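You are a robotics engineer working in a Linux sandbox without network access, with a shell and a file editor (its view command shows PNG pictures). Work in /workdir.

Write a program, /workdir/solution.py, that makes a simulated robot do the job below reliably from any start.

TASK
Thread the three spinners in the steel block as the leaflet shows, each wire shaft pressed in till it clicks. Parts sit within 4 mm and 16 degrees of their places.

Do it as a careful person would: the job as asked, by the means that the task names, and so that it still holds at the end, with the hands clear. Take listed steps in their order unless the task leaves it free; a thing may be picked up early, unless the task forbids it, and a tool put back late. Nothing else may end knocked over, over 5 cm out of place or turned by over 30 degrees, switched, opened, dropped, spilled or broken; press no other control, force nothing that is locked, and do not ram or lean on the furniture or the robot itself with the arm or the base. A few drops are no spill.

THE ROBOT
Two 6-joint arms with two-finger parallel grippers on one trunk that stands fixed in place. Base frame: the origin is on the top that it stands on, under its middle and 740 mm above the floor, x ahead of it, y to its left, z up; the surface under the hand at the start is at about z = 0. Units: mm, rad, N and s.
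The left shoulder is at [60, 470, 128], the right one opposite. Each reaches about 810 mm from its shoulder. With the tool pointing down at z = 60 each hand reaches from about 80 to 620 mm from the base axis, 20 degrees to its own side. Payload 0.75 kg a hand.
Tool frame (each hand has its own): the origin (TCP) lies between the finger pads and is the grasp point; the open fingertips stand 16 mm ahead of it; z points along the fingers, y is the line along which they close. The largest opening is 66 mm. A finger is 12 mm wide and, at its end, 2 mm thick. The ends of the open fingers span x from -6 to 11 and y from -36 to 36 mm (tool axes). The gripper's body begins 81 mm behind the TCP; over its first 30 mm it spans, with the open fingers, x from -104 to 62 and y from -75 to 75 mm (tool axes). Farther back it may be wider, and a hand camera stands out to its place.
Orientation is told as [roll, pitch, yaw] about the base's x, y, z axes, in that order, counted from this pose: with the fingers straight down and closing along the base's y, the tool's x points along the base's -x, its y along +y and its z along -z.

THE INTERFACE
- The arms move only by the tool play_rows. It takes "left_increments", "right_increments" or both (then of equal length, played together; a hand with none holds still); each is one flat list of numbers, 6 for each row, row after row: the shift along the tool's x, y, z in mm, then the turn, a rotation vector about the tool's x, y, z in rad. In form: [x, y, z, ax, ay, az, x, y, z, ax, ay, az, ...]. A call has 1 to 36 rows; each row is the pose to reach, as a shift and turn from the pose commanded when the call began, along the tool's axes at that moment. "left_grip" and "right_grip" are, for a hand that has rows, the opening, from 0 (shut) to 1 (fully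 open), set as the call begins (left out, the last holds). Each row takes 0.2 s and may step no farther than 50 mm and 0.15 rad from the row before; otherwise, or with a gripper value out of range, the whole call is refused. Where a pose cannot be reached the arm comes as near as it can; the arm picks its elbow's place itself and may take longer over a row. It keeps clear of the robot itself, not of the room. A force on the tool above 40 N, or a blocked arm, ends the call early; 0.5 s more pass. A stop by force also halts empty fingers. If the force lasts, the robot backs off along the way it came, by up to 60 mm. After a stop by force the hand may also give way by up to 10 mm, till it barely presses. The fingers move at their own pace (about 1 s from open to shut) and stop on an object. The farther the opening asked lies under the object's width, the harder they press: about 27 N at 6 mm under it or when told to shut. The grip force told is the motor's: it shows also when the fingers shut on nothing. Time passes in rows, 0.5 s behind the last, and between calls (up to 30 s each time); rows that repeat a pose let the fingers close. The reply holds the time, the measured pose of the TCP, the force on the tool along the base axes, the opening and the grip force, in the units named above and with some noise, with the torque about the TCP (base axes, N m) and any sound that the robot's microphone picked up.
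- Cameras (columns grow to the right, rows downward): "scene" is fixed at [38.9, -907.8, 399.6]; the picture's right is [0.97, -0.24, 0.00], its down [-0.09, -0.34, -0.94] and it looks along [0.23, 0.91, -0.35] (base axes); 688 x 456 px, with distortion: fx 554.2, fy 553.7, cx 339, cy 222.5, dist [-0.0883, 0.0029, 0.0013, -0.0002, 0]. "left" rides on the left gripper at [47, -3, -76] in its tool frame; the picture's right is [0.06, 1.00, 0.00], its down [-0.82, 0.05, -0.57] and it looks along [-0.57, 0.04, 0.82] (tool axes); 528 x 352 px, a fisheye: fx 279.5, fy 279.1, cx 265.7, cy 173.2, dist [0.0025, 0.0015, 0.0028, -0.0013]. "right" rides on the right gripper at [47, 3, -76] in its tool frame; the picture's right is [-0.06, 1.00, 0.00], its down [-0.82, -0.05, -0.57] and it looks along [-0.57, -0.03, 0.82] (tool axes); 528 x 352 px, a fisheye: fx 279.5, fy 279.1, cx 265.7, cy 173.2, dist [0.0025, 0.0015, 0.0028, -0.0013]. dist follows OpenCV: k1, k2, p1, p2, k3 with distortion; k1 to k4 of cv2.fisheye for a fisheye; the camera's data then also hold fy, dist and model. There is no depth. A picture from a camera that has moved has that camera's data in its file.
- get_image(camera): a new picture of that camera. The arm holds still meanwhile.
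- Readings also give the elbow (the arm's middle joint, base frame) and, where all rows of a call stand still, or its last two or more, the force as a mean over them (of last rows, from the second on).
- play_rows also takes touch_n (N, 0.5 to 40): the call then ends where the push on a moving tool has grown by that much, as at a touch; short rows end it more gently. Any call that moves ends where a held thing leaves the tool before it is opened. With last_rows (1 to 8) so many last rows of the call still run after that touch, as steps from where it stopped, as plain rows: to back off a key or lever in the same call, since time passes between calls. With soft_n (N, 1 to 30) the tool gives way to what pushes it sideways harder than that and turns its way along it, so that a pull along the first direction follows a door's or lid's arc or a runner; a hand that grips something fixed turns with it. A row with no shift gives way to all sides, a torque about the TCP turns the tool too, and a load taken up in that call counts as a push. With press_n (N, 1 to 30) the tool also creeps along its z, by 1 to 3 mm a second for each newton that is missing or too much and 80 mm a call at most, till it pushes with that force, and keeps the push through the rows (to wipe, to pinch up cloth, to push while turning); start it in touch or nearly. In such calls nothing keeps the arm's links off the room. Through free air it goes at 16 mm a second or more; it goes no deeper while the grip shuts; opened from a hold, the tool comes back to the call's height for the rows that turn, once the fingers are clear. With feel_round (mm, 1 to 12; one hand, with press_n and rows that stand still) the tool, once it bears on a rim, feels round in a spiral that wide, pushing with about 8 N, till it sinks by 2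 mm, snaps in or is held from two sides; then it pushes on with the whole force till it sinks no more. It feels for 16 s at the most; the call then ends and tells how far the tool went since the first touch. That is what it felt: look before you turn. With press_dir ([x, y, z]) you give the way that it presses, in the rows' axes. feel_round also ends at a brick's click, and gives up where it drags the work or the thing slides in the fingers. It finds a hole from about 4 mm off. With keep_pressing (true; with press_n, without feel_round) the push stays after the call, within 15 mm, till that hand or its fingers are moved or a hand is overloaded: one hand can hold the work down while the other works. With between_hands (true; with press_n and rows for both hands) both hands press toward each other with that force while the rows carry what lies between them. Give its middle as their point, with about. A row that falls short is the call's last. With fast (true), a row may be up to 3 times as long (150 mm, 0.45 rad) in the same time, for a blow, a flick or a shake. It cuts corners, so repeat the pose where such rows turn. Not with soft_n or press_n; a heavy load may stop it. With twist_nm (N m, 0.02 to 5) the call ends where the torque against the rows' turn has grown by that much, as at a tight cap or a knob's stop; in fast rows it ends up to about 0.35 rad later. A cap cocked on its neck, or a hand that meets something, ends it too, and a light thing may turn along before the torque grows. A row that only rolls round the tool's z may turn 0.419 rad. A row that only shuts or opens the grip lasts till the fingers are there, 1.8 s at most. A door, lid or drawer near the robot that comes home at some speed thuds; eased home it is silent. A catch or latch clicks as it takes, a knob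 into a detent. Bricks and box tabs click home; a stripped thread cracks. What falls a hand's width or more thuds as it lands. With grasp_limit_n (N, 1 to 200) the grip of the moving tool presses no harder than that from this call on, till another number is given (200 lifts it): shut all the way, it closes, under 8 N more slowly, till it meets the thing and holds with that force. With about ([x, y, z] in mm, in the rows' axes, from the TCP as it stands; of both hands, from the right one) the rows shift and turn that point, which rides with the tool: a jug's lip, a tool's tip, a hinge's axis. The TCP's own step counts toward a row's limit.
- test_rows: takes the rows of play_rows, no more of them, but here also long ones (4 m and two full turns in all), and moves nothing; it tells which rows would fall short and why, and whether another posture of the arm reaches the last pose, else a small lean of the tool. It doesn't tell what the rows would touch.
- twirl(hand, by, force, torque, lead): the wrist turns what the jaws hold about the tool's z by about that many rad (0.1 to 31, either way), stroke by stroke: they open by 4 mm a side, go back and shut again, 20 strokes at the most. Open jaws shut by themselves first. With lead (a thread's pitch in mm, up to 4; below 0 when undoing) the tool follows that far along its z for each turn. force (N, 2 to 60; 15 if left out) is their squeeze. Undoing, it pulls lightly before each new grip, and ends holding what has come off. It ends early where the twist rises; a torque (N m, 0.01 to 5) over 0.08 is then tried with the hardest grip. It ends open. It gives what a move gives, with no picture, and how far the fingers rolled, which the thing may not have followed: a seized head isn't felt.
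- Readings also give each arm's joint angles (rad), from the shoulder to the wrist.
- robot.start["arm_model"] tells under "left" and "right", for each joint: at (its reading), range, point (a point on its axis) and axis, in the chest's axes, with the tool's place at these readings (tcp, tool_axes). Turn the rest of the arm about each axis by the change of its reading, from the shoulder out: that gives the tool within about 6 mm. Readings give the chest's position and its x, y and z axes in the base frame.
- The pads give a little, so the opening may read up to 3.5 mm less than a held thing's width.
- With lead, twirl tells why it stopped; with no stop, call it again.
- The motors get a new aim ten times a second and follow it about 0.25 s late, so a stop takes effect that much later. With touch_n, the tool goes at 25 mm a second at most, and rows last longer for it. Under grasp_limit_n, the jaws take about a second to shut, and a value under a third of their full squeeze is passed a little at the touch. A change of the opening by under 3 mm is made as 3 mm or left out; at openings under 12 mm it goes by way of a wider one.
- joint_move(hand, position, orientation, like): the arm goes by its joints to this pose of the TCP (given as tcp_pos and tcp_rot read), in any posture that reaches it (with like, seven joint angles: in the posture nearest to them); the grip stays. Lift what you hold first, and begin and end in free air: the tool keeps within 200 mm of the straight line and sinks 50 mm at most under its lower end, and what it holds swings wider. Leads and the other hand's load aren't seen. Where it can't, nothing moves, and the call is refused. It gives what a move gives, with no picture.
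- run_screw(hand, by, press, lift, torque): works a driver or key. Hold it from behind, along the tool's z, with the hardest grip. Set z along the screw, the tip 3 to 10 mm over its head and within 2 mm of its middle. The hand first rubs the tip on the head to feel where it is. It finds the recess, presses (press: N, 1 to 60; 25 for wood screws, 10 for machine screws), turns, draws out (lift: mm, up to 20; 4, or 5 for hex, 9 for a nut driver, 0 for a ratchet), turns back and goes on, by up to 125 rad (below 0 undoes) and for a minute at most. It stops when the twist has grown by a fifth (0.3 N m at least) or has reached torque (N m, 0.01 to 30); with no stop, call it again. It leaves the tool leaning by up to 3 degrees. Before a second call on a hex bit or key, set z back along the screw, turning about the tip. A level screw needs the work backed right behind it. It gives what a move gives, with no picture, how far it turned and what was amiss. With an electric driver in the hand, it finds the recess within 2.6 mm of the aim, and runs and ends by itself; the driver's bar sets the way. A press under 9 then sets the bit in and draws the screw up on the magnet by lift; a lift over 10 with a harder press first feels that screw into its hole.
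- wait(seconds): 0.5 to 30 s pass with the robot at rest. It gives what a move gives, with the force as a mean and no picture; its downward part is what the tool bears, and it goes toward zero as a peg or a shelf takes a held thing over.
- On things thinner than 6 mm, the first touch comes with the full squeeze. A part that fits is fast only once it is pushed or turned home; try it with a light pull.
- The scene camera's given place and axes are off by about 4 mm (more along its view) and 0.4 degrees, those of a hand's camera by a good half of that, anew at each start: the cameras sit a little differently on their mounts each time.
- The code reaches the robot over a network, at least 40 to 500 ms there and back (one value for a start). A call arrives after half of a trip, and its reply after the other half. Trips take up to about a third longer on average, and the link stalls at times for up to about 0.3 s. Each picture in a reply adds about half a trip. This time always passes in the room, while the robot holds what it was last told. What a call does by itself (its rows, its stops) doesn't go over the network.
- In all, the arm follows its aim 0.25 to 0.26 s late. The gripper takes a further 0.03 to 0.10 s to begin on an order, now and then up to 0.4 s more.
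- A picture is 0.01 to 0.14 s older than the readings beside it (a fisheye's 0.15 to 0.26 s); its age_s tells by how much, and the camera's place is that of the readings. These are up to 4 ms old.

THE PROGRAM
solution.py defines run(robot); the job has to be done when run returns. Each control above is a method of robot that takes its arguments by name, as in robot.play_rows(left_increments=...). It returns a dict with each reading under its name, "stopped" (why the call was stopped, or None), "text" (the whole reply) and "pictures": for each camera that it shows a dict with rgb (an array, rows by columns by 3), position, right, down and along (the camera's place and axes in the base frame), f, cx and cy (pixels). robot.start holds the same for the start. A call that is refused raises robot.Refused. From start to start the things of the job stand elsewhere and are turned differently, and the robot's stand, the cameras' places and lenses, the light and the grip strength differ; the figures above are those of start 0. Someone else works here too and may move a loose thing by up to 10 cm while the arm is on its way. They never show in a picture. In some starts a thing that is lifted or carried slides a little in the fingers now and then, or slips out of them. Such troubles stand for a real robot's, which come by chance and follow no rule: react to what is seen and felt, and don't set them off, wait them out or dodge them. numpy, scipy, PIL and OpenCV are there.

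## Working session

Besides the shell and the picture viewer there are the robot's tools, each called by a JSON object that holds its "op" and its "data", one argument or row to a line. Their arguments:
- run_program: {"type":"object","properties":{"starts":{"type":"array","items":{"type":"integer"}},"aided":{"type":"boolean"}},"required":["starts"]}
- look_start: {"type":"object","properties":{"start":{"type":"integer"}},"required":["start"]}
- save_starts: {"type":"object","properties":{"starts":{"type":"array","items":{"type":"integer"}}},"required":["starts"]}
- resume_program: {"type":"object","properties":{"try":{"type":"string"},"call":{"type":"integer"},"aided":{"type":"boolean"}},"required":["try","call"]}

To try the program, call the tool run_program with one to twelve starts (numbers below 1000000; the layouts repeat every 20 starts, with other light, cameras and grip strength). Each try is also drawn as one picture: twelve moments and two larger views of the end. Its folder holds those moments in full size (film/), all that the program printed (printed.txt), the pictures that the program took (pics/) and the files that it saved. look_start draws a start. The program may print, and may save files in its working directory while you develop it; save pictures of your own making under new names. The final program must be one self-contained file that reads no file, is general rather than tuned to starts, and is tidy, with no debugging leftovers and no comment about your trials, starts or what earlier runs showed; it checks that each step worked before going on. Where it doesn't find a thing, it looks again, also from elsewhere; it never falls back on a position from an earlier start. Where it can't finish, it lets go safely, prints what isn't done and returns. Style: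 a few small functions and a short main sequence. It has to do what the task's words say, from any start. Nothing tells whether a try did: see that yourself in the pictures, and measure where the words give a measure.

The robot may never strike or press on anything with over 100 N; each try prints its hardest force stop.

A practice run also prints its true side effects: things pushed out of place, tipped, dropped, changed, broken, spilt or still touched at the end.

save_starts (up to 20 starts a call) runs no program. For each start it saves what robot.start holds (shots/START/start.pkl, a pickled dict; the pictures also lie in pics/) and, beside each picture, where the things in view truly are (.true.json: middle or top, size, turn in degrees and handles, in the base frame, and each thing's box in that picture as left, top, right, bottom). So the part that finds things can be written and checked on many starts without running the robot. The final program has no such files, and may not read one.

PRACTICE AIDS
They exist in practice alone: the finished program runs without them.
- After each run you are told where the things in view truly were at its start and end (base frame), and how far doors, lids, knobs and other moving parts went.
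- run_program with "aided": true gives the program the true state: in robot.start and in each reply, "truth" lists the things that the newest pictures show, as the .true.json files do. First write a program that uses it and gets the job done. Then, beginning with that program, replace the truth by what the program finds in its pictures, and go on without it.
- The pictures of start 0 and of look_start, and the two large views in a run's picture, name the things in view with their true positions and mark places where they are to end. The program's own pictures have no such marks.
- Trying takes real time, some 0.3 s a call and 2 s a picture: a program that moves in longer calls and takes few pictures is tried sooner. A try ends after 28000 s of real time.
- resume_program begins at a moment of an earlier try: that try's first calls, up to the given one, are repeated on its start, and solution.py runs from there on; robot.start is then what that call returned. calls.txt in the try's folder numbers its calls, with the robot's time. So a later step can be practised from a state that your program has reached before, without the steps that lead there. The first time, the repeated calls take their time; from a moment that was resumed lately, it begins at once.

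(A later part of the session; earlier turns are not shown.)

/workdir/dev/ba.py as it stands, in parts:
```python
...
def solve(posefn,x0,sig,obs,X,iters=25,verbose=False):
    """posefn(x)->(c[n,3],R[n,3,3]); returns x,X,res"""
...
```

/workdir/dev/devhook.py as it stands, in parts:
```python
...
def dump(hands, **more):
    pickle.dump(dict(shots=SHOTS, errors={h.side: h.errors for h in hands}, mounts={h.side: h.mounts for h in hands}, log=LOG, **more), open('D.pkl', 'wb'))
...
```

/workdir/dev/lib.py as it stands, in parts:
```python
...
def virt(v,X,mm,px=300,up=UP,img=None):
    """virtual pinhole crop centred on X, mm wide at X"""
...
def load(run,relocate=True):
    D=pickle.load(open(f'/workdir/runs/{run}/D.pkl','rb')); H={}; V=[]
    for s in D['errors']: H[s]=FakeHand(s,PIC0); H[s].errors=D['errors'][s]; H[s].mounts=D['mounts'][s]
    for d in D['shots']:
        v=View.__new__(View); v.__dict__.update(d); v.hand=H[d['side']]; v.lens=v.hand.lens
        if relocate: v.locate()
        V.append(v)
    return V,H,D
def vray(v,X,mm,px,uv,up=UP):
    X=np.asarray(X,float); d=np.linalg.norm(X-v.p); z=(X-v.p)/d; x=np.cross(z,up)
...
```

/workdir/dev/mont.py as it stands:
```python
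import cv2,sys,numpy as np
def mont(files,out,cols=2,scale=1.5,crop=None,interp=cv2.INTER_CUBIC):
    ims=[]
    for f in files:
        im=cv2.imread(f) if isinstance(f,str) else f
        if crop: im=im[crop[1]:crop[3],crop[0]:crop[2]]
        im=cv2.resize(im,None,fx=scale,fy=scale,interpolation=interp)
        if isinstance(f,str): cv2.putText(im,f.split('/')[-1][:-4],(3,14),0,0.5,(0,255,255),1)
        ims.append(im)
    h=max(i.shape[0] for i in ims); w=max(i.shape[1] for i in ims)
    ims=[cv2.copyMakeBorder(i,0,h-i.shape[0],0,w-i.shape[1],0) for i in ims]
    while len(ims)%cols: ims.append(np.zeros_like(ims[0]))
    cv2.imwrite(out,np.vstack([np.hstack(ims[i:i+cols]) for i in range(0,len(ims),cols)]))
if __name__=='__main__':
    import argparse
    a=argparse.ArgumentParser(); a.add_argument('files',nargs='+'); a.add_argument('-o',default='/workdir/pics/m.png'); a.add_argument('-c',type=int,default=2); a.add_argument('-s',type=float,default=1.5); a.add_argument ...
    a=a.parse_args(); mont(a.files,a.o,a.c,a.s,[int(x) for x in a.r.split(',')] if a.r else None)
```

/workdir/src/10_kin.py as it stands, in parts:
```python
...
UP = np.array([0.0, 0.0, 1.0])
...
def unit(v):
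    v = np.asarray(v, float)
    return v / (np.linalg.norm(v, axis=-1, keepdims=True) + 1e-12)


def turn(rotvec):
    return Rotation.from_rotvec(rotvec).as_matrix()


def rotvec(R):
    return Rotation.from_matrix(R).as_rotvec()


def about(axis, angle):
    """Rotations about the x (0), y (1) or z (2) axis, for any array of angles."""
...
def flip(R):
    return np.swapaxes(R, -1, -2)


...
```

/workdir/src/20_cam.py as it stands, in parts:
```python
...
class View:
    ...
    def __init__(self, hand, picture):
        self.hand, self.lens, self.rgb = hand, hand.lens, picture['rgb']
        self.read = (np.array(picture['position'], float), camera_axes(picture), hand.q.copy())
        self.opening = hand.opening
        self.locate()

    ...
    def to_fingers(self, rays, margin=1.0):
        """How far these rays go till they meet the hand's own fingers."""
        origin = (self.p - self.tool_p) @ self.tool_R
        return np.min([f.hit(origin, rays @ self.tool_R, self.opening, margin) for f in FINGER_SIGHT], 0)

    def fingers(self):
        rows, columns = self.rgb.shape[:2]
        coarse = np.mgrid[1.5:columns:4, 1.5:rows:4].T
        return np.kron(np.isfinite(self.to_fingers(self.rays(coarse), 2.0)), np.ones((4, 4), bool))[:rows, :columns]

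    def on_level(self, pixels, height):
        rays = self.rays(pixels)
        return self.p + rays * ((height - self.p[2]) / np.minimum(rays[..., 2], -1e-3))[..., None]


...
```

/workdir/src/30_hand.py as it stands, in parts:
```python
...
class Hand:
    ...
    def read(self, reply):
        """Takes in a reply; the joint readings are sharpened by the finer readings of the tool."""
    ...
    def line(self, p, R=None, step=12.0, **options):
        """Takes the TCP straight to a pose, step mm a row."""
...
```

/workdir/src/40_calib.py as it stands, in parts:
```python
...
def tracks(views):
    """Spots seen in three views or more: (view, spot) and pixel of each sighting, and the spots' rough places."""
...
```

View /workdir/pics/m.png

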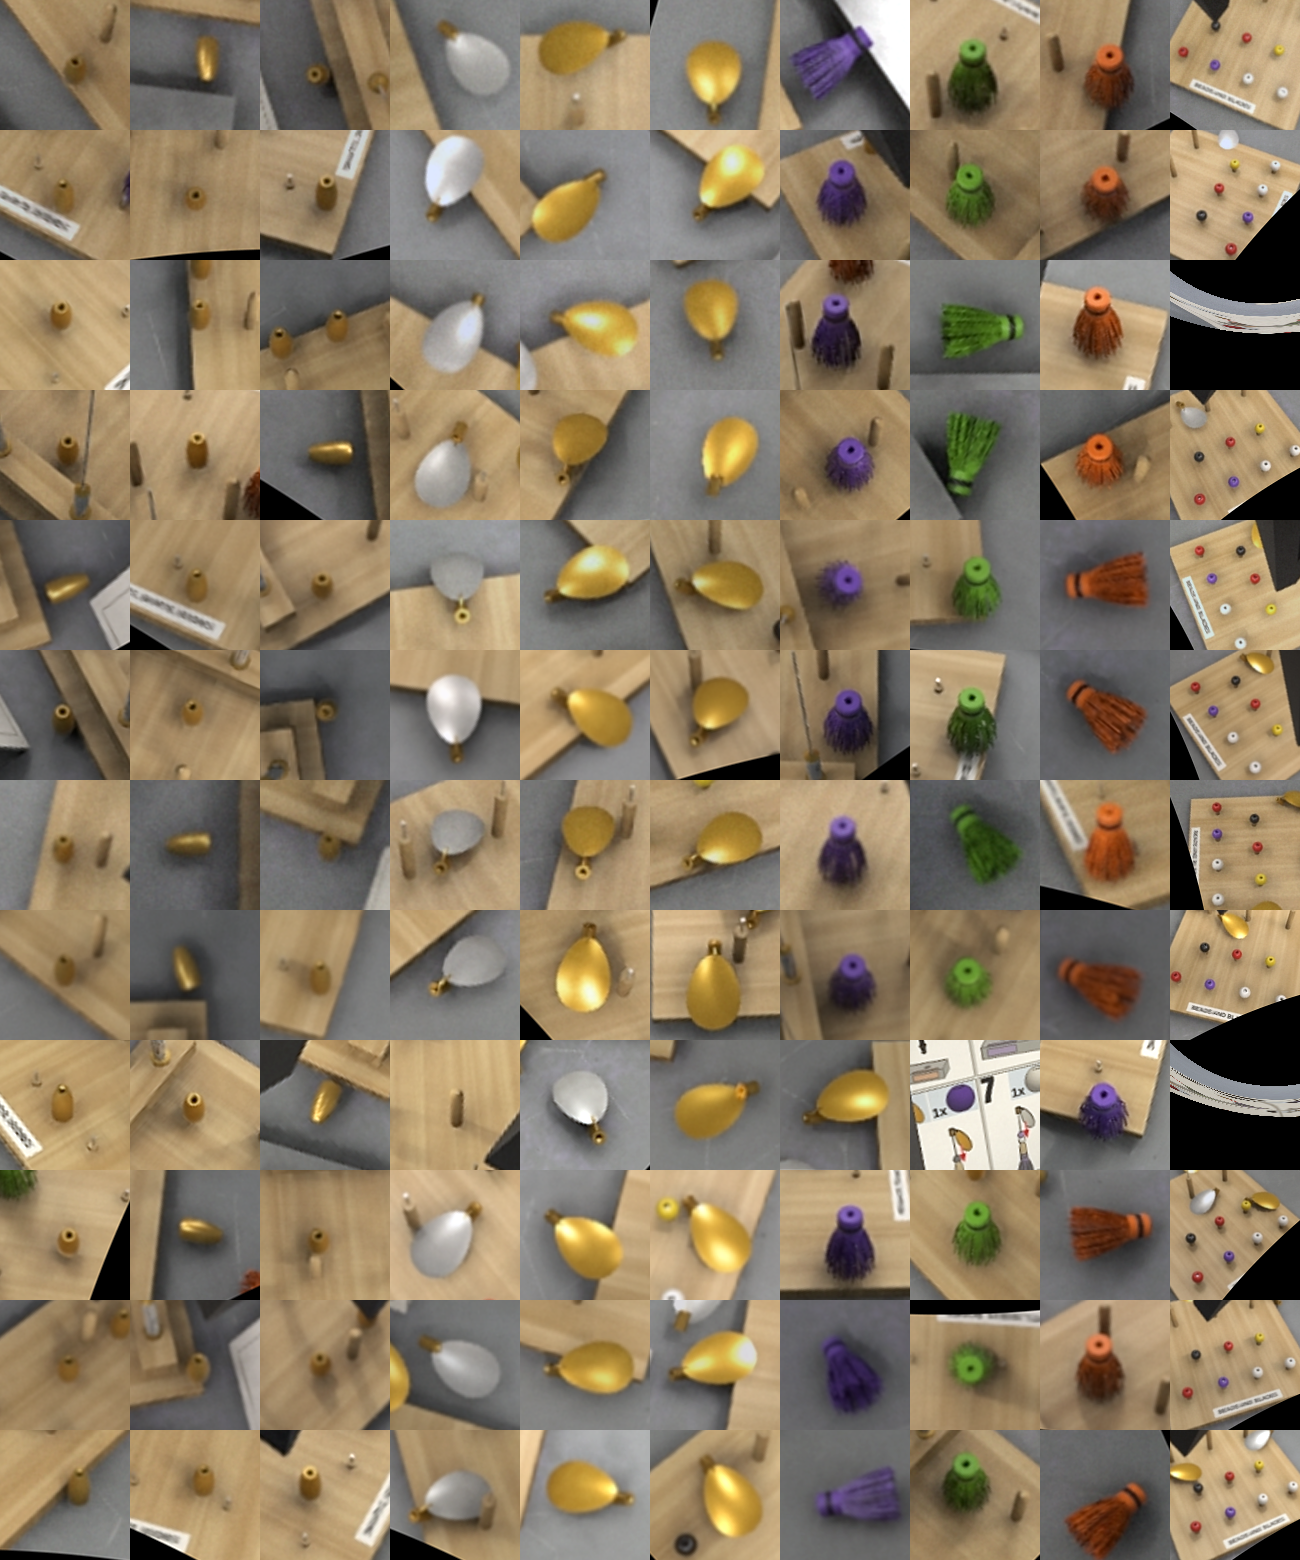

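```bash
cd /workdir && cat > src/55_shapes.py <<'E'


# ---------------------------------------------------------------- what the things look like

# Mean and spread of log brightness, log red/green and log green/blue, with the table as the grey of 125.
MATERIALS = {
    'grey': ((-0.10, 0.00, 0.00), (0.35, 0.04, 0.05)),
    'wood': ((0.05, 0.21, 0.38), (0.30, 0.05, 0.09)),
    'white': ((0.45, 0.01, 0.03), (0.18, 0.04, 0.06)),
    'black': ((-1.00, 0.02, 0.03), (0.35, 0.08, 0.10)),
    'brass': ((-0.25, 0.27, 0.85), (0.45, 0.08, 0.22)),
    'purple': ((-0.55, 0.35, -0.75), (0.45, 0.16, 0.25)),
    'green': ((-0.60, -0.35, 0.90), (0.45, 0.17, 0.30)),
    'orange': ((-0.55, 0.80, 0.65), (0.45, 0.17, 0.25)),
    'red': ((-0.55, 1.25, 0.12), (0.40, 0.28, 0.13)),
    'yellow': ((-0.15, 0.14, 1.55), (0.35, 0.07, 0.35)),
}


def colour_features(rgb):
    red, green, blue = np.moveaxis(np.log((rgb + 8.0) / 133), -1, 0)
    return np.stack([(red + green + blue) / 3, red - green, green - blue], -1)


def belief_tables():
    """For each material, how sure a colour (in steps of 4) is to be of it."""
    grid = colour_features(np.mgrid[2:256:4, 2:256:4, 2:256:4].reshape(3, -1).T)
    odds = {name: (1 + (((grid - mean) / spread) ** 2).sum(1) / 8) ** -5.5 / np.prod(spread)
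            for name, (mean, spread) in MATERIALS.items()}
    total = sum(odds.values())
    tables = {name: (o / total).astype(np.float32) for name, o in odds.items()}
    tables['steel'] = tables['grey'] + tables['white'] + 0.5 * tables['black']
    return tables


BELIEF = belief_tables()


def belief(rgb, material):
    step = np.clip(rgb, 0, 255).astype(np.int32) >> 2
    return BELIEF[material][(step[..., 0] << 12) + (step[..., 1] << 6) + step[..., 2]]


class Piece:
    """A convex piece of a thing, and at how many spots its outline is looked for.

    A piece that faces one way is a dark mark on the surface; one of two points is a thin line.
    """

    def __init__(self, points, material, spots, weight=1.0, faces=None):
        self.points, self.material, self.spots = np.asarray(points, float), material, spots
        self.weight, self.faces = weight, faces


def lathe(*profile):
    """Points of a body that is round about z, from (radius, height) pairs."""
    angle = np.arange(24) * np.pi / 12
    return np.vstack([np.c_[r * np.cos(angle + k / 8), r * np.sin(angle + k / 8), np.full(24, z)]
                      for k, (r, z) in enumerate(profile)])


def holes(height):
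    return [Piece(lathe((2.0, z)), 'black', 10, 0.5, faces) for z, faces in ((height - 0.5, UP), (0.5, -UP))]


def spoon(tip_x=9.0, tip_z=11.0, slant=0.45, length=47.0, width=31.0, taper=0.15, bow=4.0, cup=3.0):
    """Points of the blade's cupped, egg-shaped shell; it hangs toward +x."""
    ring, angle = np.repeat([1.0, 0.85, 0.55], 40), np.tile(np.arange(40) * np.pi / 20, 3)
    along, across = ring * np.cos(angle), ring * np.sin(angle)
    across = across * (1 + taper * along)
    flat = np.c_[bow * (1 - along ** 2) - cup * across ** 2, across * width / 2, -(1 + along) * length / 2]
    return flat @ about(1, -slant).T + [tip_x, 0, tip_z]


class Shape:
    """A kind of thing: its pieces in its own frame, whose z runs up the hole from the lower mouth."""

    def __init__(self, kind, colour, pieces):
        self.kind, self.colour, self.pieces = kind, colour, pieces
        self.points = np.vstack([piece.points for piece in pieces])
        self.middle = (pieces[0].points.min(0) + pieces[0].points.max(0)) / 2

    def __str__(self):
        return f'{self.colour} {self.kind}'


def bead(colour):
    height = np.linspace(-6, 6, 11)
    return Shape('bead', colour, [Piece(lathe(*zip(np.sqrt(6.5 ** 2 - height ** 2), height + 6)), colour, 32)] + holes(12))


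def skirt(colour):
    return Shape('skirt', colour, [Piece(lathe((15.5, 1), (14.5, 11), (12, 23), (8, 34)), colour, 48, 0.4),
                                   Piece(lathe((7.5, 34), (7.5, 46.5), (6, 48)), colour, 32)] + holes(48)[:1])


def blade(colour):
    return Shape('blade', colour, [Piece(spoon(), 'brass' if colour == 'gold' else 'steel', 60),
                                   Piece(lathe((4.5, 0), (4.5, 14)), 'brass', 28)] + holes(14))


WEIGHT = Shape('weight', 'brass', [Piece(lathe((5.5, 0), (6.7, 2), (7, 6), (6.7, 13), (5.6, 20), (4, 26)), 'brass', 44)] + holes(26))
WIRE = Shape('wire', 'steel', [Piece(lathe((4.25, 0), (4.25, 40.6)), 'steel', 40), Piece(lathe((5.75, -3), (5.75, 0)), 'brass', 16),
                               Piece([(0, 0, 48), (0, 0, 140)], 'steel', 30)])


# ---------------------------------------------------------------- fitting a shape's outline to pictures

FAN = np.stack([f(np.arange(48) * np.pi / 24) for f in (np.cos, np.sin)], 1)


def outline(shape, eyes):
    """Spots on a shape's outline as seen from these eyes (in its frame), their outward normals and their weights."""
    ahead = unit(unit(shape.points - eyes[:, None]).mean(1))
    aside = unit(np.cross(ahead, [0.31, 0.52, 0.8]))
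    fan = FAN @ np.stack([aside, np.cross(ahead, aside)], 1)
    each = np.arange(len(eyes))[:, None]

    def flat(points):
        rays = points - eyes[:, None]
        return rays / np.maximum(rays @ ahead[..., None], 1.0)

    spots, normals, limits = [], [], []
    for piece in shape.pieces:
        reach = flat(piece.points) @ flip(fan)
        corners = piece.points[reach.argmax(1)]
        sides = np.roll(corners, -1, 1) - corners
        length = np.linalg.norm(flat(corners + sides) - flat(corners), axis=-1) + 1e-12
        ends = length.cumsum(1)
        at = (np.arange(piece.spots) + 0.5) / piece.spots * ends[:, -1:]
        k = (at[..., None] > ends[:, None]).sum(-1)
        spots.append(corners[each, k] + sides[each, k] * (1 - (ends[each, k] - at) / length[each, k])[..., None])
        normals.append(unit(np.cross(sides[each, k], spots[-1] - eyes[:, None])))
        limits.append(reach.max(1)[:, None] + 0.002)
    weights = []
    for piece, on_piece in zip(shape.pieces, spots):
        reach = flat(on_piece) @ flip(fan)
        weight = np.full(on_piece.shape[:2], piece.weight)
        if piece.faces is not None:
            weight *= unit(eyes[:, None] - on_piece) @ piece.faces > 0.3
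        for other, limit in zip(shape.pieces, limits):
            if other is not piece and other.faces is None and len(other.points) > 2:
                if piece.faces is None or not np.isclose(other.points[:, 2], piece.points[0, 2], atol=0.6).any():
                    weight *= ~(reach < limit).all(-1)
        weights.append(weight)
    return np.concatenate(spots, 1), np.concatenate(normals, 1), np.concatenate(weights, 1)


def edge_signs(piece, colours):
    """How much each step (of 0.6 pixels) along the normals looks like this piece's outline, from 0 to 1."""
    bright = colours[..., 4:-4, :].mean(-1) + 30
    if len(piece.points) == 2:
        colours = ndimage.uniform_filter1d(colours, 3, axis=1)
        left, right = (colours[..., 4:-4, :] - colours[..., s, :] for s in (slice(None, -8), slice(8, None)))
        ridge = np.sqrt(np.maximum((left * right).sum(-1), 0)) / bright
        return ridge ** 2 / (ridge ** 2 + 0.15 ** 2)
    change = colours[..., 5:-3, :] - colours[..., 3:-5, :]
    if piece.faces is not None:
        edge = np.maximum(change.mean(-1), 0) / bright
        return edge ** 2 / (edge ** 2 + 0.15 ** 2)
    edge = np.linalg.norm(change, axis=-1) / bright
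    own = belief(colours, piece.material)
    inside, outside = (own[..., :-8] + own[..., 2:-6]) / 2, (own[..., 8:] + own[..., 6:-2]) / 2
    return edge ** 2 / (edge ** 2 + 0.15 ** 2) * (0.12 + 0.88 * inside) * (1 - 0.7 * outside)


def read_outline(shape, p, R, views, blur, grown=0.0):
    """For each spot of the outline: pose lever, how far out the edge seems (pixels), its trust, its weight, its match."""
    eyes = (np.array([v.p for v in views]) - p) @ R
    spots, normals, weights = outline(shape, eyes)
    pixel = np.linalg.norm(spots - eyes[:, None], axis=-1, keepdims=True) / 280
    reach = int(blur * 2.4 / 0.6) + 1
    steps = 0.6 * np.arange(-reach - 4, reach + 5)
    colours, seen = [], []
    for view, at, out in zip(views, p + spots @ R.T, normals * pixel @ R.T):
        start = view.pixels(at)
        where = (start[:, None] + (steps + grown)[:, None] * (view.pixels(at + out) - start)[:, None]).astype(np.float32)
        colours.append(cv2.remap(view.balanced(), where[..., 0], where[..., 1], cv2.INTER_LINEAR))
        seen.append(cv2.remap(view.open_to(at), where[..., 0], where[..., 1], cv2.INTER_NEAREST))
    colours, seen, steps = np.array(colours, np.float32), np.array(seen, bool), steps[4:-4]
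    parts = np.split(colours, np.cumsum([piece.spots for piece in shape.pieces])[:-1], 1)
    signs = np.concatenate([edge_signs(*pair) for pair in zip(shape.pieces, parts)], 1) * seen[..., 4:-4]
    weights = weights * seen[..., reach + 2:reach + 7].all(-1)
    odds = signs ** 2 * np.exp(-0.5 * (steps / blur) ** 2) + 1e-9
    total = odds.sum(-1)
    mean = odds @ steps / total
    sharp = np.clip(1 - (odds @ steps ** 2 / total - mean ** 2) / blur ** 2, 0.4, 1)
    levers = np.concatenate([normals, np.cross(spots - shape.middle, normals)], -1) / pixel
    match = signs[..., reach - 1:reach + 2].max(-1)
    return levers, mean / sharp, sharp * total / (total + 0.03 * blur), weights, match


class Sighting:
    """A shape's pose, with how well it matches the pictures and how well they pin it down."""

    def __init__(self, shape, p, R):
        self.shape, self.p, self.R = shape, np.array(p, float), np.array(R, float)
        self.match, self.spread = 0.0, np.full(6, np.inf)

    def at(self, local):
        return self.p + np.asarray(local, float) @ self.R.T

    @property
    def middle(self):
        return self.at(self.shape.middle)

    @property
    def axis(self):
        return self.R[:, 2]


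def fit(guess, views, shift=8.0, swivel=0.4, blurs=(4, 3, 2, 1.5, 1, 1, 1)):
    """The pose near a guess at which the outline meets the edges in the pictures.

    shift and swivel tell how far off the guess may be, along and about its own axes.
    """
    shape, middle, R, grown = guess.shape, guess.middle, guess.R, 0.0
    prior = np.r_[np.broadcast_to(shift, 3), np.broadcast_to(swivel, 3), 0.3] ** -2.0
    for blur in blurs:
        levers, offsets, trust, weights, match = read_outline(shape, middle - R @ shape.middle, R, views, blur, grown)
        levers = np.concatenate([levers, np.ones_like(levers[..., :1])], -1).reshape(-1, 7)
        weighted = levers.T * (trust * weights).ravel() / blur ** 2
        normal = weighted @ levers + np.diag(prior)
        moved = np.r_[(middle - guess.middle) @ guess.R, rotvec(guess.R.T @ R), grown]
        step = np.linalg.solve(normal, weighted @ offsets.ravel() - prior * moved)
        middle, R, grown = middle + R @ step[:3], R @ turn(step[3:6]), grown + step[6]
    found = Sighting(shape, middle - R @ shape.middle, R)
    found.match = (match * weights).sum() / (weights.sum() + 2)
    found.spread = np.sqrt(np.diag(np.linalg.inv(normal)))[:6]
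    return found
E
python3 - <<'E'
s=open('/workdir/src/20_cam.py').read()
s=s.replace('''    def on_level(self''','''    def balanced(self):
        """The picture with the table's grey at 125."""
        if self.even is None:
            self.even = np.clip(self.rgb * (125 / self.hand.grey), 0, 255).round().astype(np.uint8)
        return self.even

    def open_to(self, points):
        """The pixels in which the fingers hide nothing as far away as these points."""
        if self.depth is None:
            rows, columns = self.rgb.shape[:2]
            coarse = self.to_fingers(self.rays(np.mgrid[0.5:columns:2, 0.5:rows:2].T), 0.2)
            self.depth = np.kron(np.minimum(coarse, 255).astype(np.uint8), np.ones((2, 2), np.uint8))
        return (self.depth == 255).view(np.uint8)

    def on_level(self''')
s=s.replace("self.opening = hand.opening\n","self.opening, self.even, self.depth = hand.opening, None, None\n")
open('/workdir/src/20_cam.py','w').write(s)
s=open('/workdir/src/40_calib.py').read()
s=s.rstrip()+'''


def table_grey(views):
    """The table's colour in these pictures."""
    pixels, found = np.mgrid[4:528:8, 4:352:8].T.reshape(-1, 2), []
    for view in views:
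        x, y = view.on_level(pixels, 0.0)[:, :2].T
        found.append(view.rgb[pixels[:, 1], pixels[:, 0]][(abs(x - 280) < 180) & (abs(y) < 480) & ~view.fingers()[pixels[:, 1], pixels[:, 0]]])
    colours = np.vstack(found) + 1.0
    warmth = colours[:, 0] / colours[:, 2]
    return np.median(colours[warmth < 1.1 * np.percentile(warmth, 30)], 0)
'''
open('/workdir/src/40_calib.py','w').write(s)
s=open('/workdir/dev/lib.py').read()
s=s.replace("v.lens=v.hand.lens\n","v.lens=v.hand.lens; v.even=v.depth=None\n")
s=s.replace("    return V,H,D\n","""    for s in H:
        H[s].grey=D['grey'][s] if 'grey' in D else table_grey([v for v in V if v.hand.side==s and v.tag=='survey']) if V[0].tag=='survey' else np.array({-1:[111.,107,101],1:[122.,120,115]}[s])
    return V,H,D
def draw(v,fs,X=None,mm=80,px=260,label=None):
    if not isinstance(fs,(list,tuple)): fs=[fs]
    im,pr=virt(v,fs[0].middle if X is None else X,mm,px,img=v.balanced())
    for f in fs:
        sp,nr,w=outline(f.shape,((v.p-f.p)@f.R)[None])
        for u,ww in zip(pr(f.at(sp[0])),w[0]):
            if ww>0 and abs(u).max()<5000: cv2.circle(im,(int(u[0]*16),int(u[1]*16)),12,(255,255,0),-1,cv2.LINE_AA,4)
    if label: cv2.putText(im,label,(2,11),0,0.4,(0,255,255),1)
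    return im
def seeing(V,X,n=8,margin=3):
    c=[v for v in V if np.isinf(v.to_fingers(unit(X-v.p)[None],margin))[0] and (abs(v.pixels(X)-[264,176])<[250,162]).all()]
    return sorted(c,key=lambda v:np.linalg.norm(v.p-X))[:n]
""")
open('/workdir/dev/lib.py','w').write(s)
E
cd dev; cat > t13.py <<'E'
from lib import *
V,H,D=load('017_start9'); ims=[]
for tag,X,col in (('blade60',[436,-371,12],'gold'),('blade45',[281,-388,20],'gold'),('silver',[340,-329,20],'silver')):
    vs=[v for v in V if v.tag==tag]; sh=blade(col); F=[]; t=time.time()
    for hd in np.arange(12)*np.pi/6:
        R=about(2,hd)@about(1,-np.radians(50)); f=fit(Sighting(sh,np.array(X)-R@sh.middle,R),vs,blurs=(12,9,7,5,4,3,2,1.5,1,1)); F.append(f)
    print(time.time()-t,[round(f.match,2) for f in F]); f=max(F,key=lambda f:f.match); print(f.middle,np.degrees(np.arccos(f.axis[2])),f.spread)
    ims+=[draw(v,f,mm=75,px=380) for v in vs]
mont(ims,'../pics/m.png',4,1.0)
E
python3 t13.py
```

```text
0.42745184898376465 [np.float64(0.28), np.float64(0.13), np.float64(0.14), np.float64(0.46), np.float64(0.45), np.float64(0.45), np.float64(0.45), np.float64(0.45), np.float64(0.1), np.float64(0.21), np.float64(0.25), np.float64(0.28)]
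[ 427.37 -363.57   12.57] 60.497024113362464 [ 0.09  0.05  0.09  0.01  0.01  0.01]
0.4083852767944336 [np.float64(0.26), np.float64(0.26), np.float64(0.26), np.float64(0.26), np.float64(0.25), np.float64(0.13), np.float64(0.43), np.float64(0.43), np.float64(0.43), np.float64(0.43), np.float64(0.35), np.float64(0.11)]
[ 279.53 -390.01   18.19] 44.92048258799831 [ 0.08  0.05  0.09  0.01  0.    0.01]
0.2557408809661865 [np.float64(0.16), np.float64(0.46), np.float64(0.46), np.float64(0.46), np.float64(0.46), np.float64(0.46), np.float64(0.35), np.float64(0.3), np.float64(0.32), np.float64(0.32), np.float64(0.32), np.float64(0.22)]
[ 341.06 -319.07   18.49] 45.39878462242588 [ 0.13  0.09  0.25  0.01  0.01  0.01]
```

View /workdir/pics/m.png

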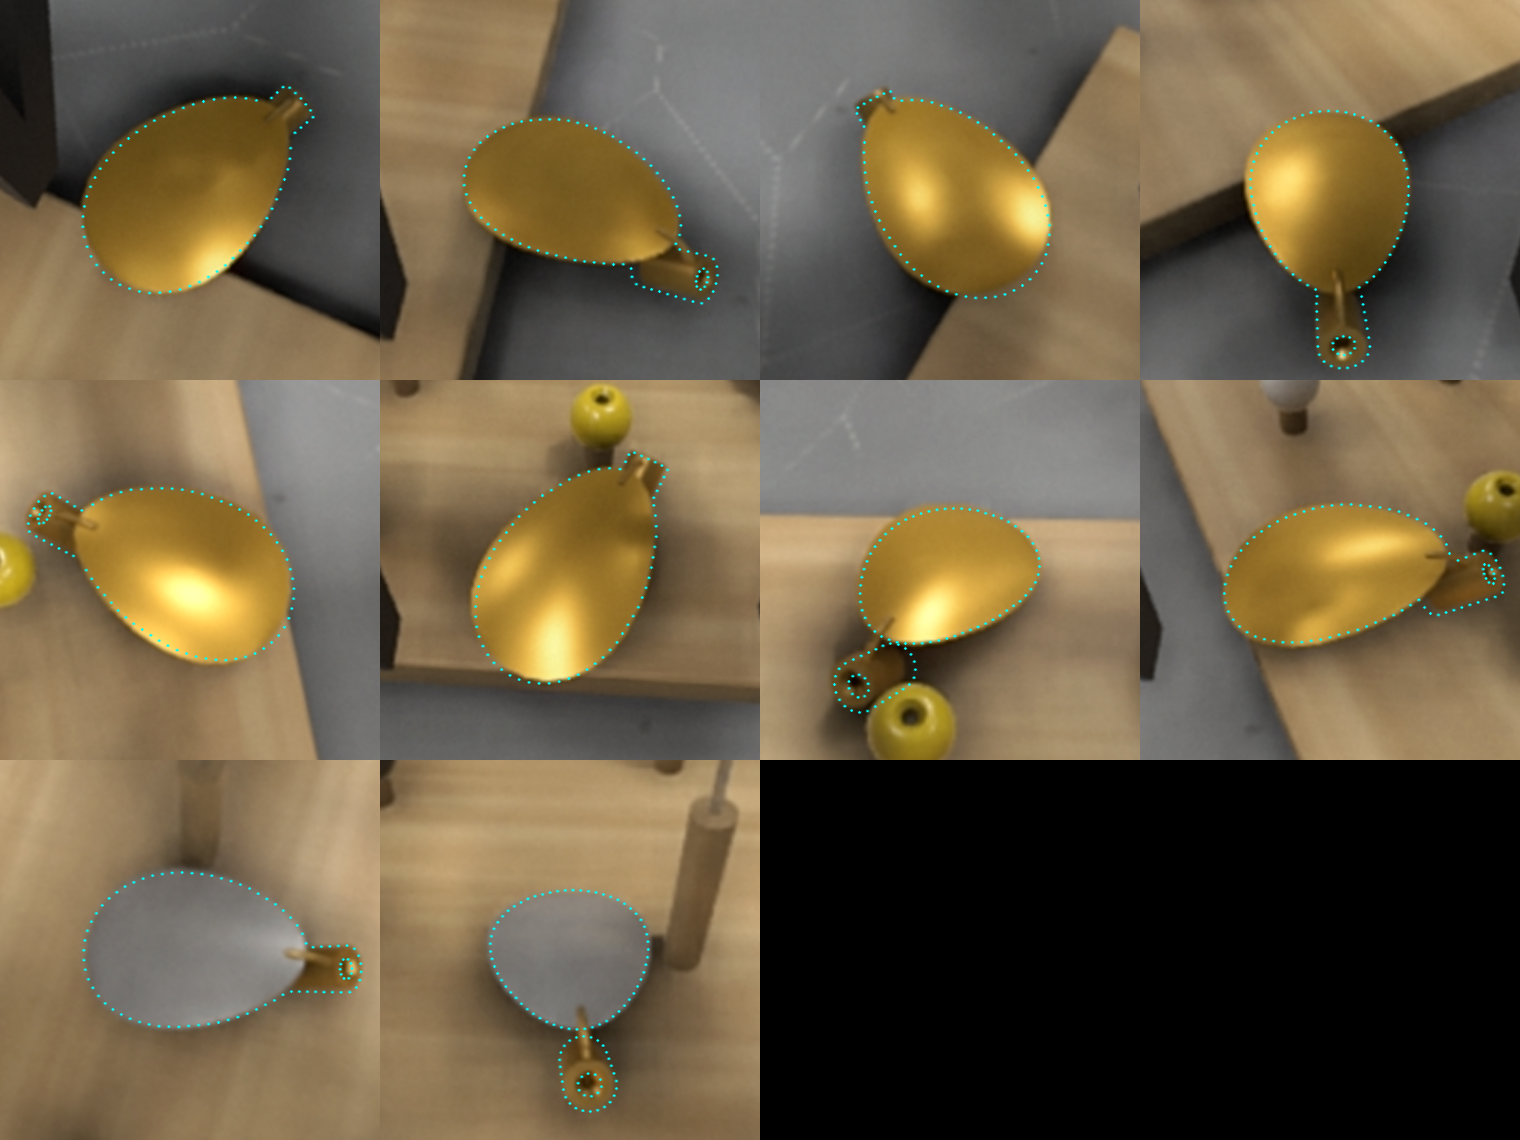

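```bash
cd /workdir && cat >> src/55_shapes.py <<'E'


# The tilts (degrees, about the thing's y) at which each kind comes to rest, and the headings tried for each.
RESTS = {'bead': [(0, 1)], 'weight': [(0, 1), (90, 8)], 'skirt': [(0, 1), (100, 8)], 'blade': [(-50, 8), (115, 8)],
         'wire': [(90, 24)]}


def best_views(views, point, count=7):
    """The nearest pictures that show this point."""
    def shows(view):
        return (abs(view.pixels(point) - view.lens.centre) < [250, 162]).all() and np.isinf(
            view.to_fingers(unit(point - view.p)[None], 2.0))[0]
    return sorted(filter(shows, views), key=lambda v: np.linalg.norm(v.p - point))[:count]


def identify(shape, point, views):
    """The best pose of a shape whose middle is near this point, however it may lie."""
    pixel = np.mean([np.linalg.norm(v.p - point) for v in views]) / 280
    coarse = np.maximum(np.array([5.0, 4.0, 3.0, 2.0]) / pixel * np.ptp(shape.pieces[0].points, axis=0).max() / 45, 2)
    poses = [about(2, 2 * np.pi * k / count) @ about(1, np.radians(tilt))
             for tilt, count in RESTS[shape.kind] for k in range(count)]
    rough = [fit(Sighting(shape, point - R @ shape.middle, R), views, blurs=[*coarse, 1.5]) for R in poses]
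    return max((fit(s, views, blurs=(2, 2, 1.5, 1, 1, 1)) for s in sorted(rough, key=lambda s: -s.match)[:3]), key=lambda s: s.match)
E
cd dev; cat > t14.py <<'E'
from lib import *
out=[]
for s in range(12):
    V,H,D=load('026_start%d'%s); t0=time.time(); E=[]
    for t in D['truth']:
        X=np.array(t['centre']); k=t['name'].split()[-1]
        if k not in ('bead','skirt','blade','weight') or abs(X[1])>500 or X[0]>520 or X[0]<100: continue
        vs=best_views(V,X); col=np.median([cv2.getRectSubPix(v.balanced(),(3,3),tuple(v.pixels(X+[0,0,-2]))).reshape(-1,3) for v in vs],(0,1))
        if k=='bead': C=[bead(c) for c in ('red','white','black','yellow','purple')]
        elif k=='skirt': C=[skirt(max(('purple','green','orange'),key=lambda c:belief(col,c)))]
        elif k=='blade': C=[blade('gold' if col[0]>1.25*col[2] else 'silver')]
        else: C=[WEIGHT]
        f=max((identify(c,X+np.random.normal(size=3)*[1,1,1],vs) for c in C),key=lambda f:f.match)
        out.append((s,k,f.shape.colour,f.p,f.R,f.match,t)); 
        if k!='blade': E.append(f.at([0,0,{'bead':6,'skirt':24,'weight':13}[k]])-X)
        tilt=np.degrees(np.arccos(f.axis[2]))
        if k!='bead' and abs(tilt-t['tilt'])>5 or f.match<.2: print('   ',s,f.shape,X,'tilt %.0f/%d match %.2f'%(tilt,t['tilt'],f.match))
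    print(s,'%.1fs'%(time.time()-t0),np.median(E,0),np.std(E,0))
pickle.dump(out,open('inst.pkl','wb'))
for k in sorted({(o[1],o[2]) for o in out}): m=[o[5] for o in out if o[1:3]==k]; print(k,len(m),np.percentile(m,[0,10,50,100]))
print([ (o[0],o[6]['tilt']) for o in out if o[1]!='bead' and o[6]['tilt'] not in (0,45,90,102)])
E
python3 t14.py
```

```text
    0 silver blade [ 451. -315.    8.] tilt 62/120 match 0.25
0 3.9s [ 9.49  3.48  3.1 ] [ 2.1   0.59  0.92]
1 3.8s [-7.26 -0.86  4.02] [ 3.25  0.57  1.57]
2 3.2s [ 1.21 -2.79  1.13] [ 3.81  0.97  0.94]
    3 brass weight [ 461.  246.    7.] tilt 84/90 match 0.53
3 3.6s [-5.93 -0.31  1.26] [ 1.69  0.65  1.26]
    4 brass weight [ 471.  178.    7.] tilt 76/90 match 0.47
4 3.6s [-1.35 -2.29  0.61] [ 1.26  1.11  0.94]
5 3.5s [ 1.66 -0.1  -0.09] [ 0.86  1.73  1.03]
6 3.4s [ 3.12 -0.34  0.84] [ 0.79  0.96  1.1 ]
    7 silver blade [ 405. -298.    5.] tilt 52/45 match 0.21
    7 brass weight [ 472.  419.    7.] tilt 132/90 match 0.37
7 3.5s [ 2.33  3.37  0.15] [ 3.47  0.95  2.64]
    8 brass weight [ 376.  131.    7.] tilt 98/90 match 0.51
8 3.7s [-0.3   0.56  1.44] [ 0.55  1.01  1.29]
9 3.6s [ 0.56  2.58  0.39] [ 2.29  0.92  1.59]
    10 silver blade [ 482. -229.    8.] tilt 70/120 match 0.26
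10 3.6s [ 2.34 -1.48 -1.18] [ 1.23  0.63  1.17]
    11 purple skirt [ 406.  435.   12.] tilt 104/102 match 0.08
11 3.4s [ 7.8  -3.04  0.9 ] [ 3.13  1.49  0.96]
('bead', 'black') 12 [ 0.7   0.71  0.75  0.79]
('bead', 'purple') 12 [ 0.67  0.67  0.77  0.86]
('bead', 'red') 24 [ 0.55  0.61  0.68  0.77]
('bead', 'white') 20 [ 0.48  0.49  0.54  0.67]
('bead', 'yellow') 12 [ 0.29  0.33  0.41  0.54]
('blade', 'gold') 24 [ 0.43  0.45  0.51  0.6 ]
('blade', 'silver') 12 [ 0.21  0.25  0.37  0.52]
('skirt', 'green') 12 [ 0.58  0.59  0.64  0.73]
('skirt', 'orange') 11 [ 0.53  0.62  0.7   0.74]
('skirt', 'purple') 13 [ 0.08  0.58  0.63  0.76]
('weight', 'brass') 36 [ 0.28  0.44  0.61  0.78]
[(0, 71), (0, 120), (1, 8), (1, 60), (1, 61), (1, 60), (2, 60), (2, 60), (3, 120), (3, 120), (4, 30), (4, 60), (5, 60), (5, 33), (7, 42), (8, 120), (8, 60), (9, 60), (10, 120), (10, 60), (10, 60)]
```

```bash
cd /workdir/dev; cat > t15.py <<'E'
from lib import *
I=pickle.load(open('inst.pkl','rb'))
for s in range(12):
    V,H,D=load('026_start%d'%s); sp=D['spots']; msg=''
    view,spot,pixels,spots=tracks(V) if s in (0,1,11) else (None,)*4
    for sd in (-1,1):
        A=[];B=[]
        for o in I:
            if o[0]==s and o[1]!='blade' and o[6]['centre'][1]*sd<0 and o[5]>.4:
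                A.append(o[3]+o[4]@[0,0,{'bead':6,'skirt':24,'weight':13}[o[1]]]); B.append(o[6]['centre'])
        A=np.array(A);B=np.array(B); a=A-A.mean(0); b=B-B.mean(0); ang=np.arctan2((b[:,0]*a[:,1]-b[:,1]*a[:,0]).sum(),(a[:,:2]*b[:,:2]).sum())
        msg+=' %s rot %.2f sc %.3f|'%(A.mean(0)-B.mean(0),np.degrees(ang),np.sqrt((a**2).sum()/(b**2).sum()))
    if view is not None:
        side=np.array([v.hand.side for v in V])[view]; n=np.bincount(spot); both=abs(np.bincount(spot,side))<n; msg+=' cross %d'%both.sum()
    print(s,msg,'low spots',((abs(sp[:,2])<20)).sum(),len(sp))
print(pickle.load(open('../shots/0/start.pkl','rb'))['arm_model']['left'])
for s in (0,1,11): d=pickle.load(open('../shots/%d/start.pkl'%s,'rb')); print(d['chest position'],d['arm_model']['left']['joints'][0] if 'joints' in d['arm_model']['left'] else '')
E
python3 t15.py | cut -c1-900
```

```text
0  [ 6.24  3.84  2.66] rot 0.43 sc 1.000| [ 10.27   3.34   3.68] rot 0.46 sc 1.002| cross 352 low spots 14 374
1  [-2.17 -0.63  2.71] rot -0.71 sc 0.998| [-8.42 -0.9   4.41] rot -0.70 sc 1.000| cross 312 low spots 26 341
2  [ 5.63 -3.6   0.64] rot -0.59 sc 1.002| [-1.66 -2.07  1.54] rot -0.73 sc 1.000| low spots 21 386
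3  [-4.02 -0.72  0.22] rot -0.42 sc 1.006| [-7.25 -0.09  1.39] rot -0.29 sc 1.002| low spots 33 335
4  [ 0.63 -0.85  0.49] rot -0.18 sc 1.004| [-1.73 -2.77  1.03] rot -0.07 sc 1.005| low spots 42 441
5  [ 1.37  2.62 -0.1 ] rot -0.08 sc 1.005| [ 2.65 -0.55  0.32] rot 0.55 sc 1.008| low spots 24 408
6  [ 3.57  0.53  1.65] rot -0.37 sc 1.004| [ 2.38 -0.92  0.6 ] rot 0.37 sc 1.009| low spots 12 407
7  [-3.77  3.31 -0.34] rot 0.79 sc 1.005| [ 3.16  3.31  0.57] rot 0.55 sc 1.004| low spots 50 389
8  [-0.47  1.43  0.69] rot -0.04 sc 0.998| [ 0.17 -0.31  1.68] rot 0.01 sc 1.009| low spots 15 415
9  [-3.35  3.43 -1.16] rot 0.27 sc 1.005| [ 1.15  1.85  1.09] rot 0.35 sc 1.002| low spots 47 435
10  [ 0.93 -2.19 -1.6 ] rot 0.32 sc 1.003| [ 3.15 -1.61 -0.51] rot -0.17 sc 1.006| low spots 45 465
11  [10.67 -2.7   1.26] rot -0.65 sc 0.999| [ 4.7  -3.43  1.02] rot -1.12 sc 1.002| cross 476 low spots 32 479
{'at': [0.90513, 0.29531, 0.0, 1.20498, 0.00297, 1.65126, 0.90146], 'range': [[-3.05433, 3.05433], [-1.81514, 1.22173], [0.0, 0.0], [0.03491, 3.10669], [-3.05433, 3.05433], [-1.8326, 2.19911], [-3.05433, 3.05433]], 'point': [[60.0, 470.0, -48.0], [60.0, 470.0, 0.0], [60.0, 470.0, 0.0], [149.1, 356.5, 269.7], [272.3, 199.6, 283.8], [333.9, 121.2, 290.9], [333.0, 121.8, 186.1]], 'axis': [[0.0, 0.0, -1.0], [0.7866, 0.6175, 0.0], [0.0, 0.0, 0.0], [0.7866, 0.6175, 0.0], [-0.616, 0.7846, -0.0705], [0.7867, 0.6173, -0.003], [0.0085, -0.0059, 0.9999]], 'slides': [False, False, False, False, False, False, False], 'tcp': [332.3, 122.3, 91.1], 'tool_axes': [[-1.0, 0.0031, 0.0077], [0.0032, 1.0, 0.0059], [-0.0077, 0.0059, -1.0]]}
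[-0.1, -0.0, 128.1] 
[-0.1, -0.0, 128.1] 
[-0.1, -0.1, 128.0] 
```

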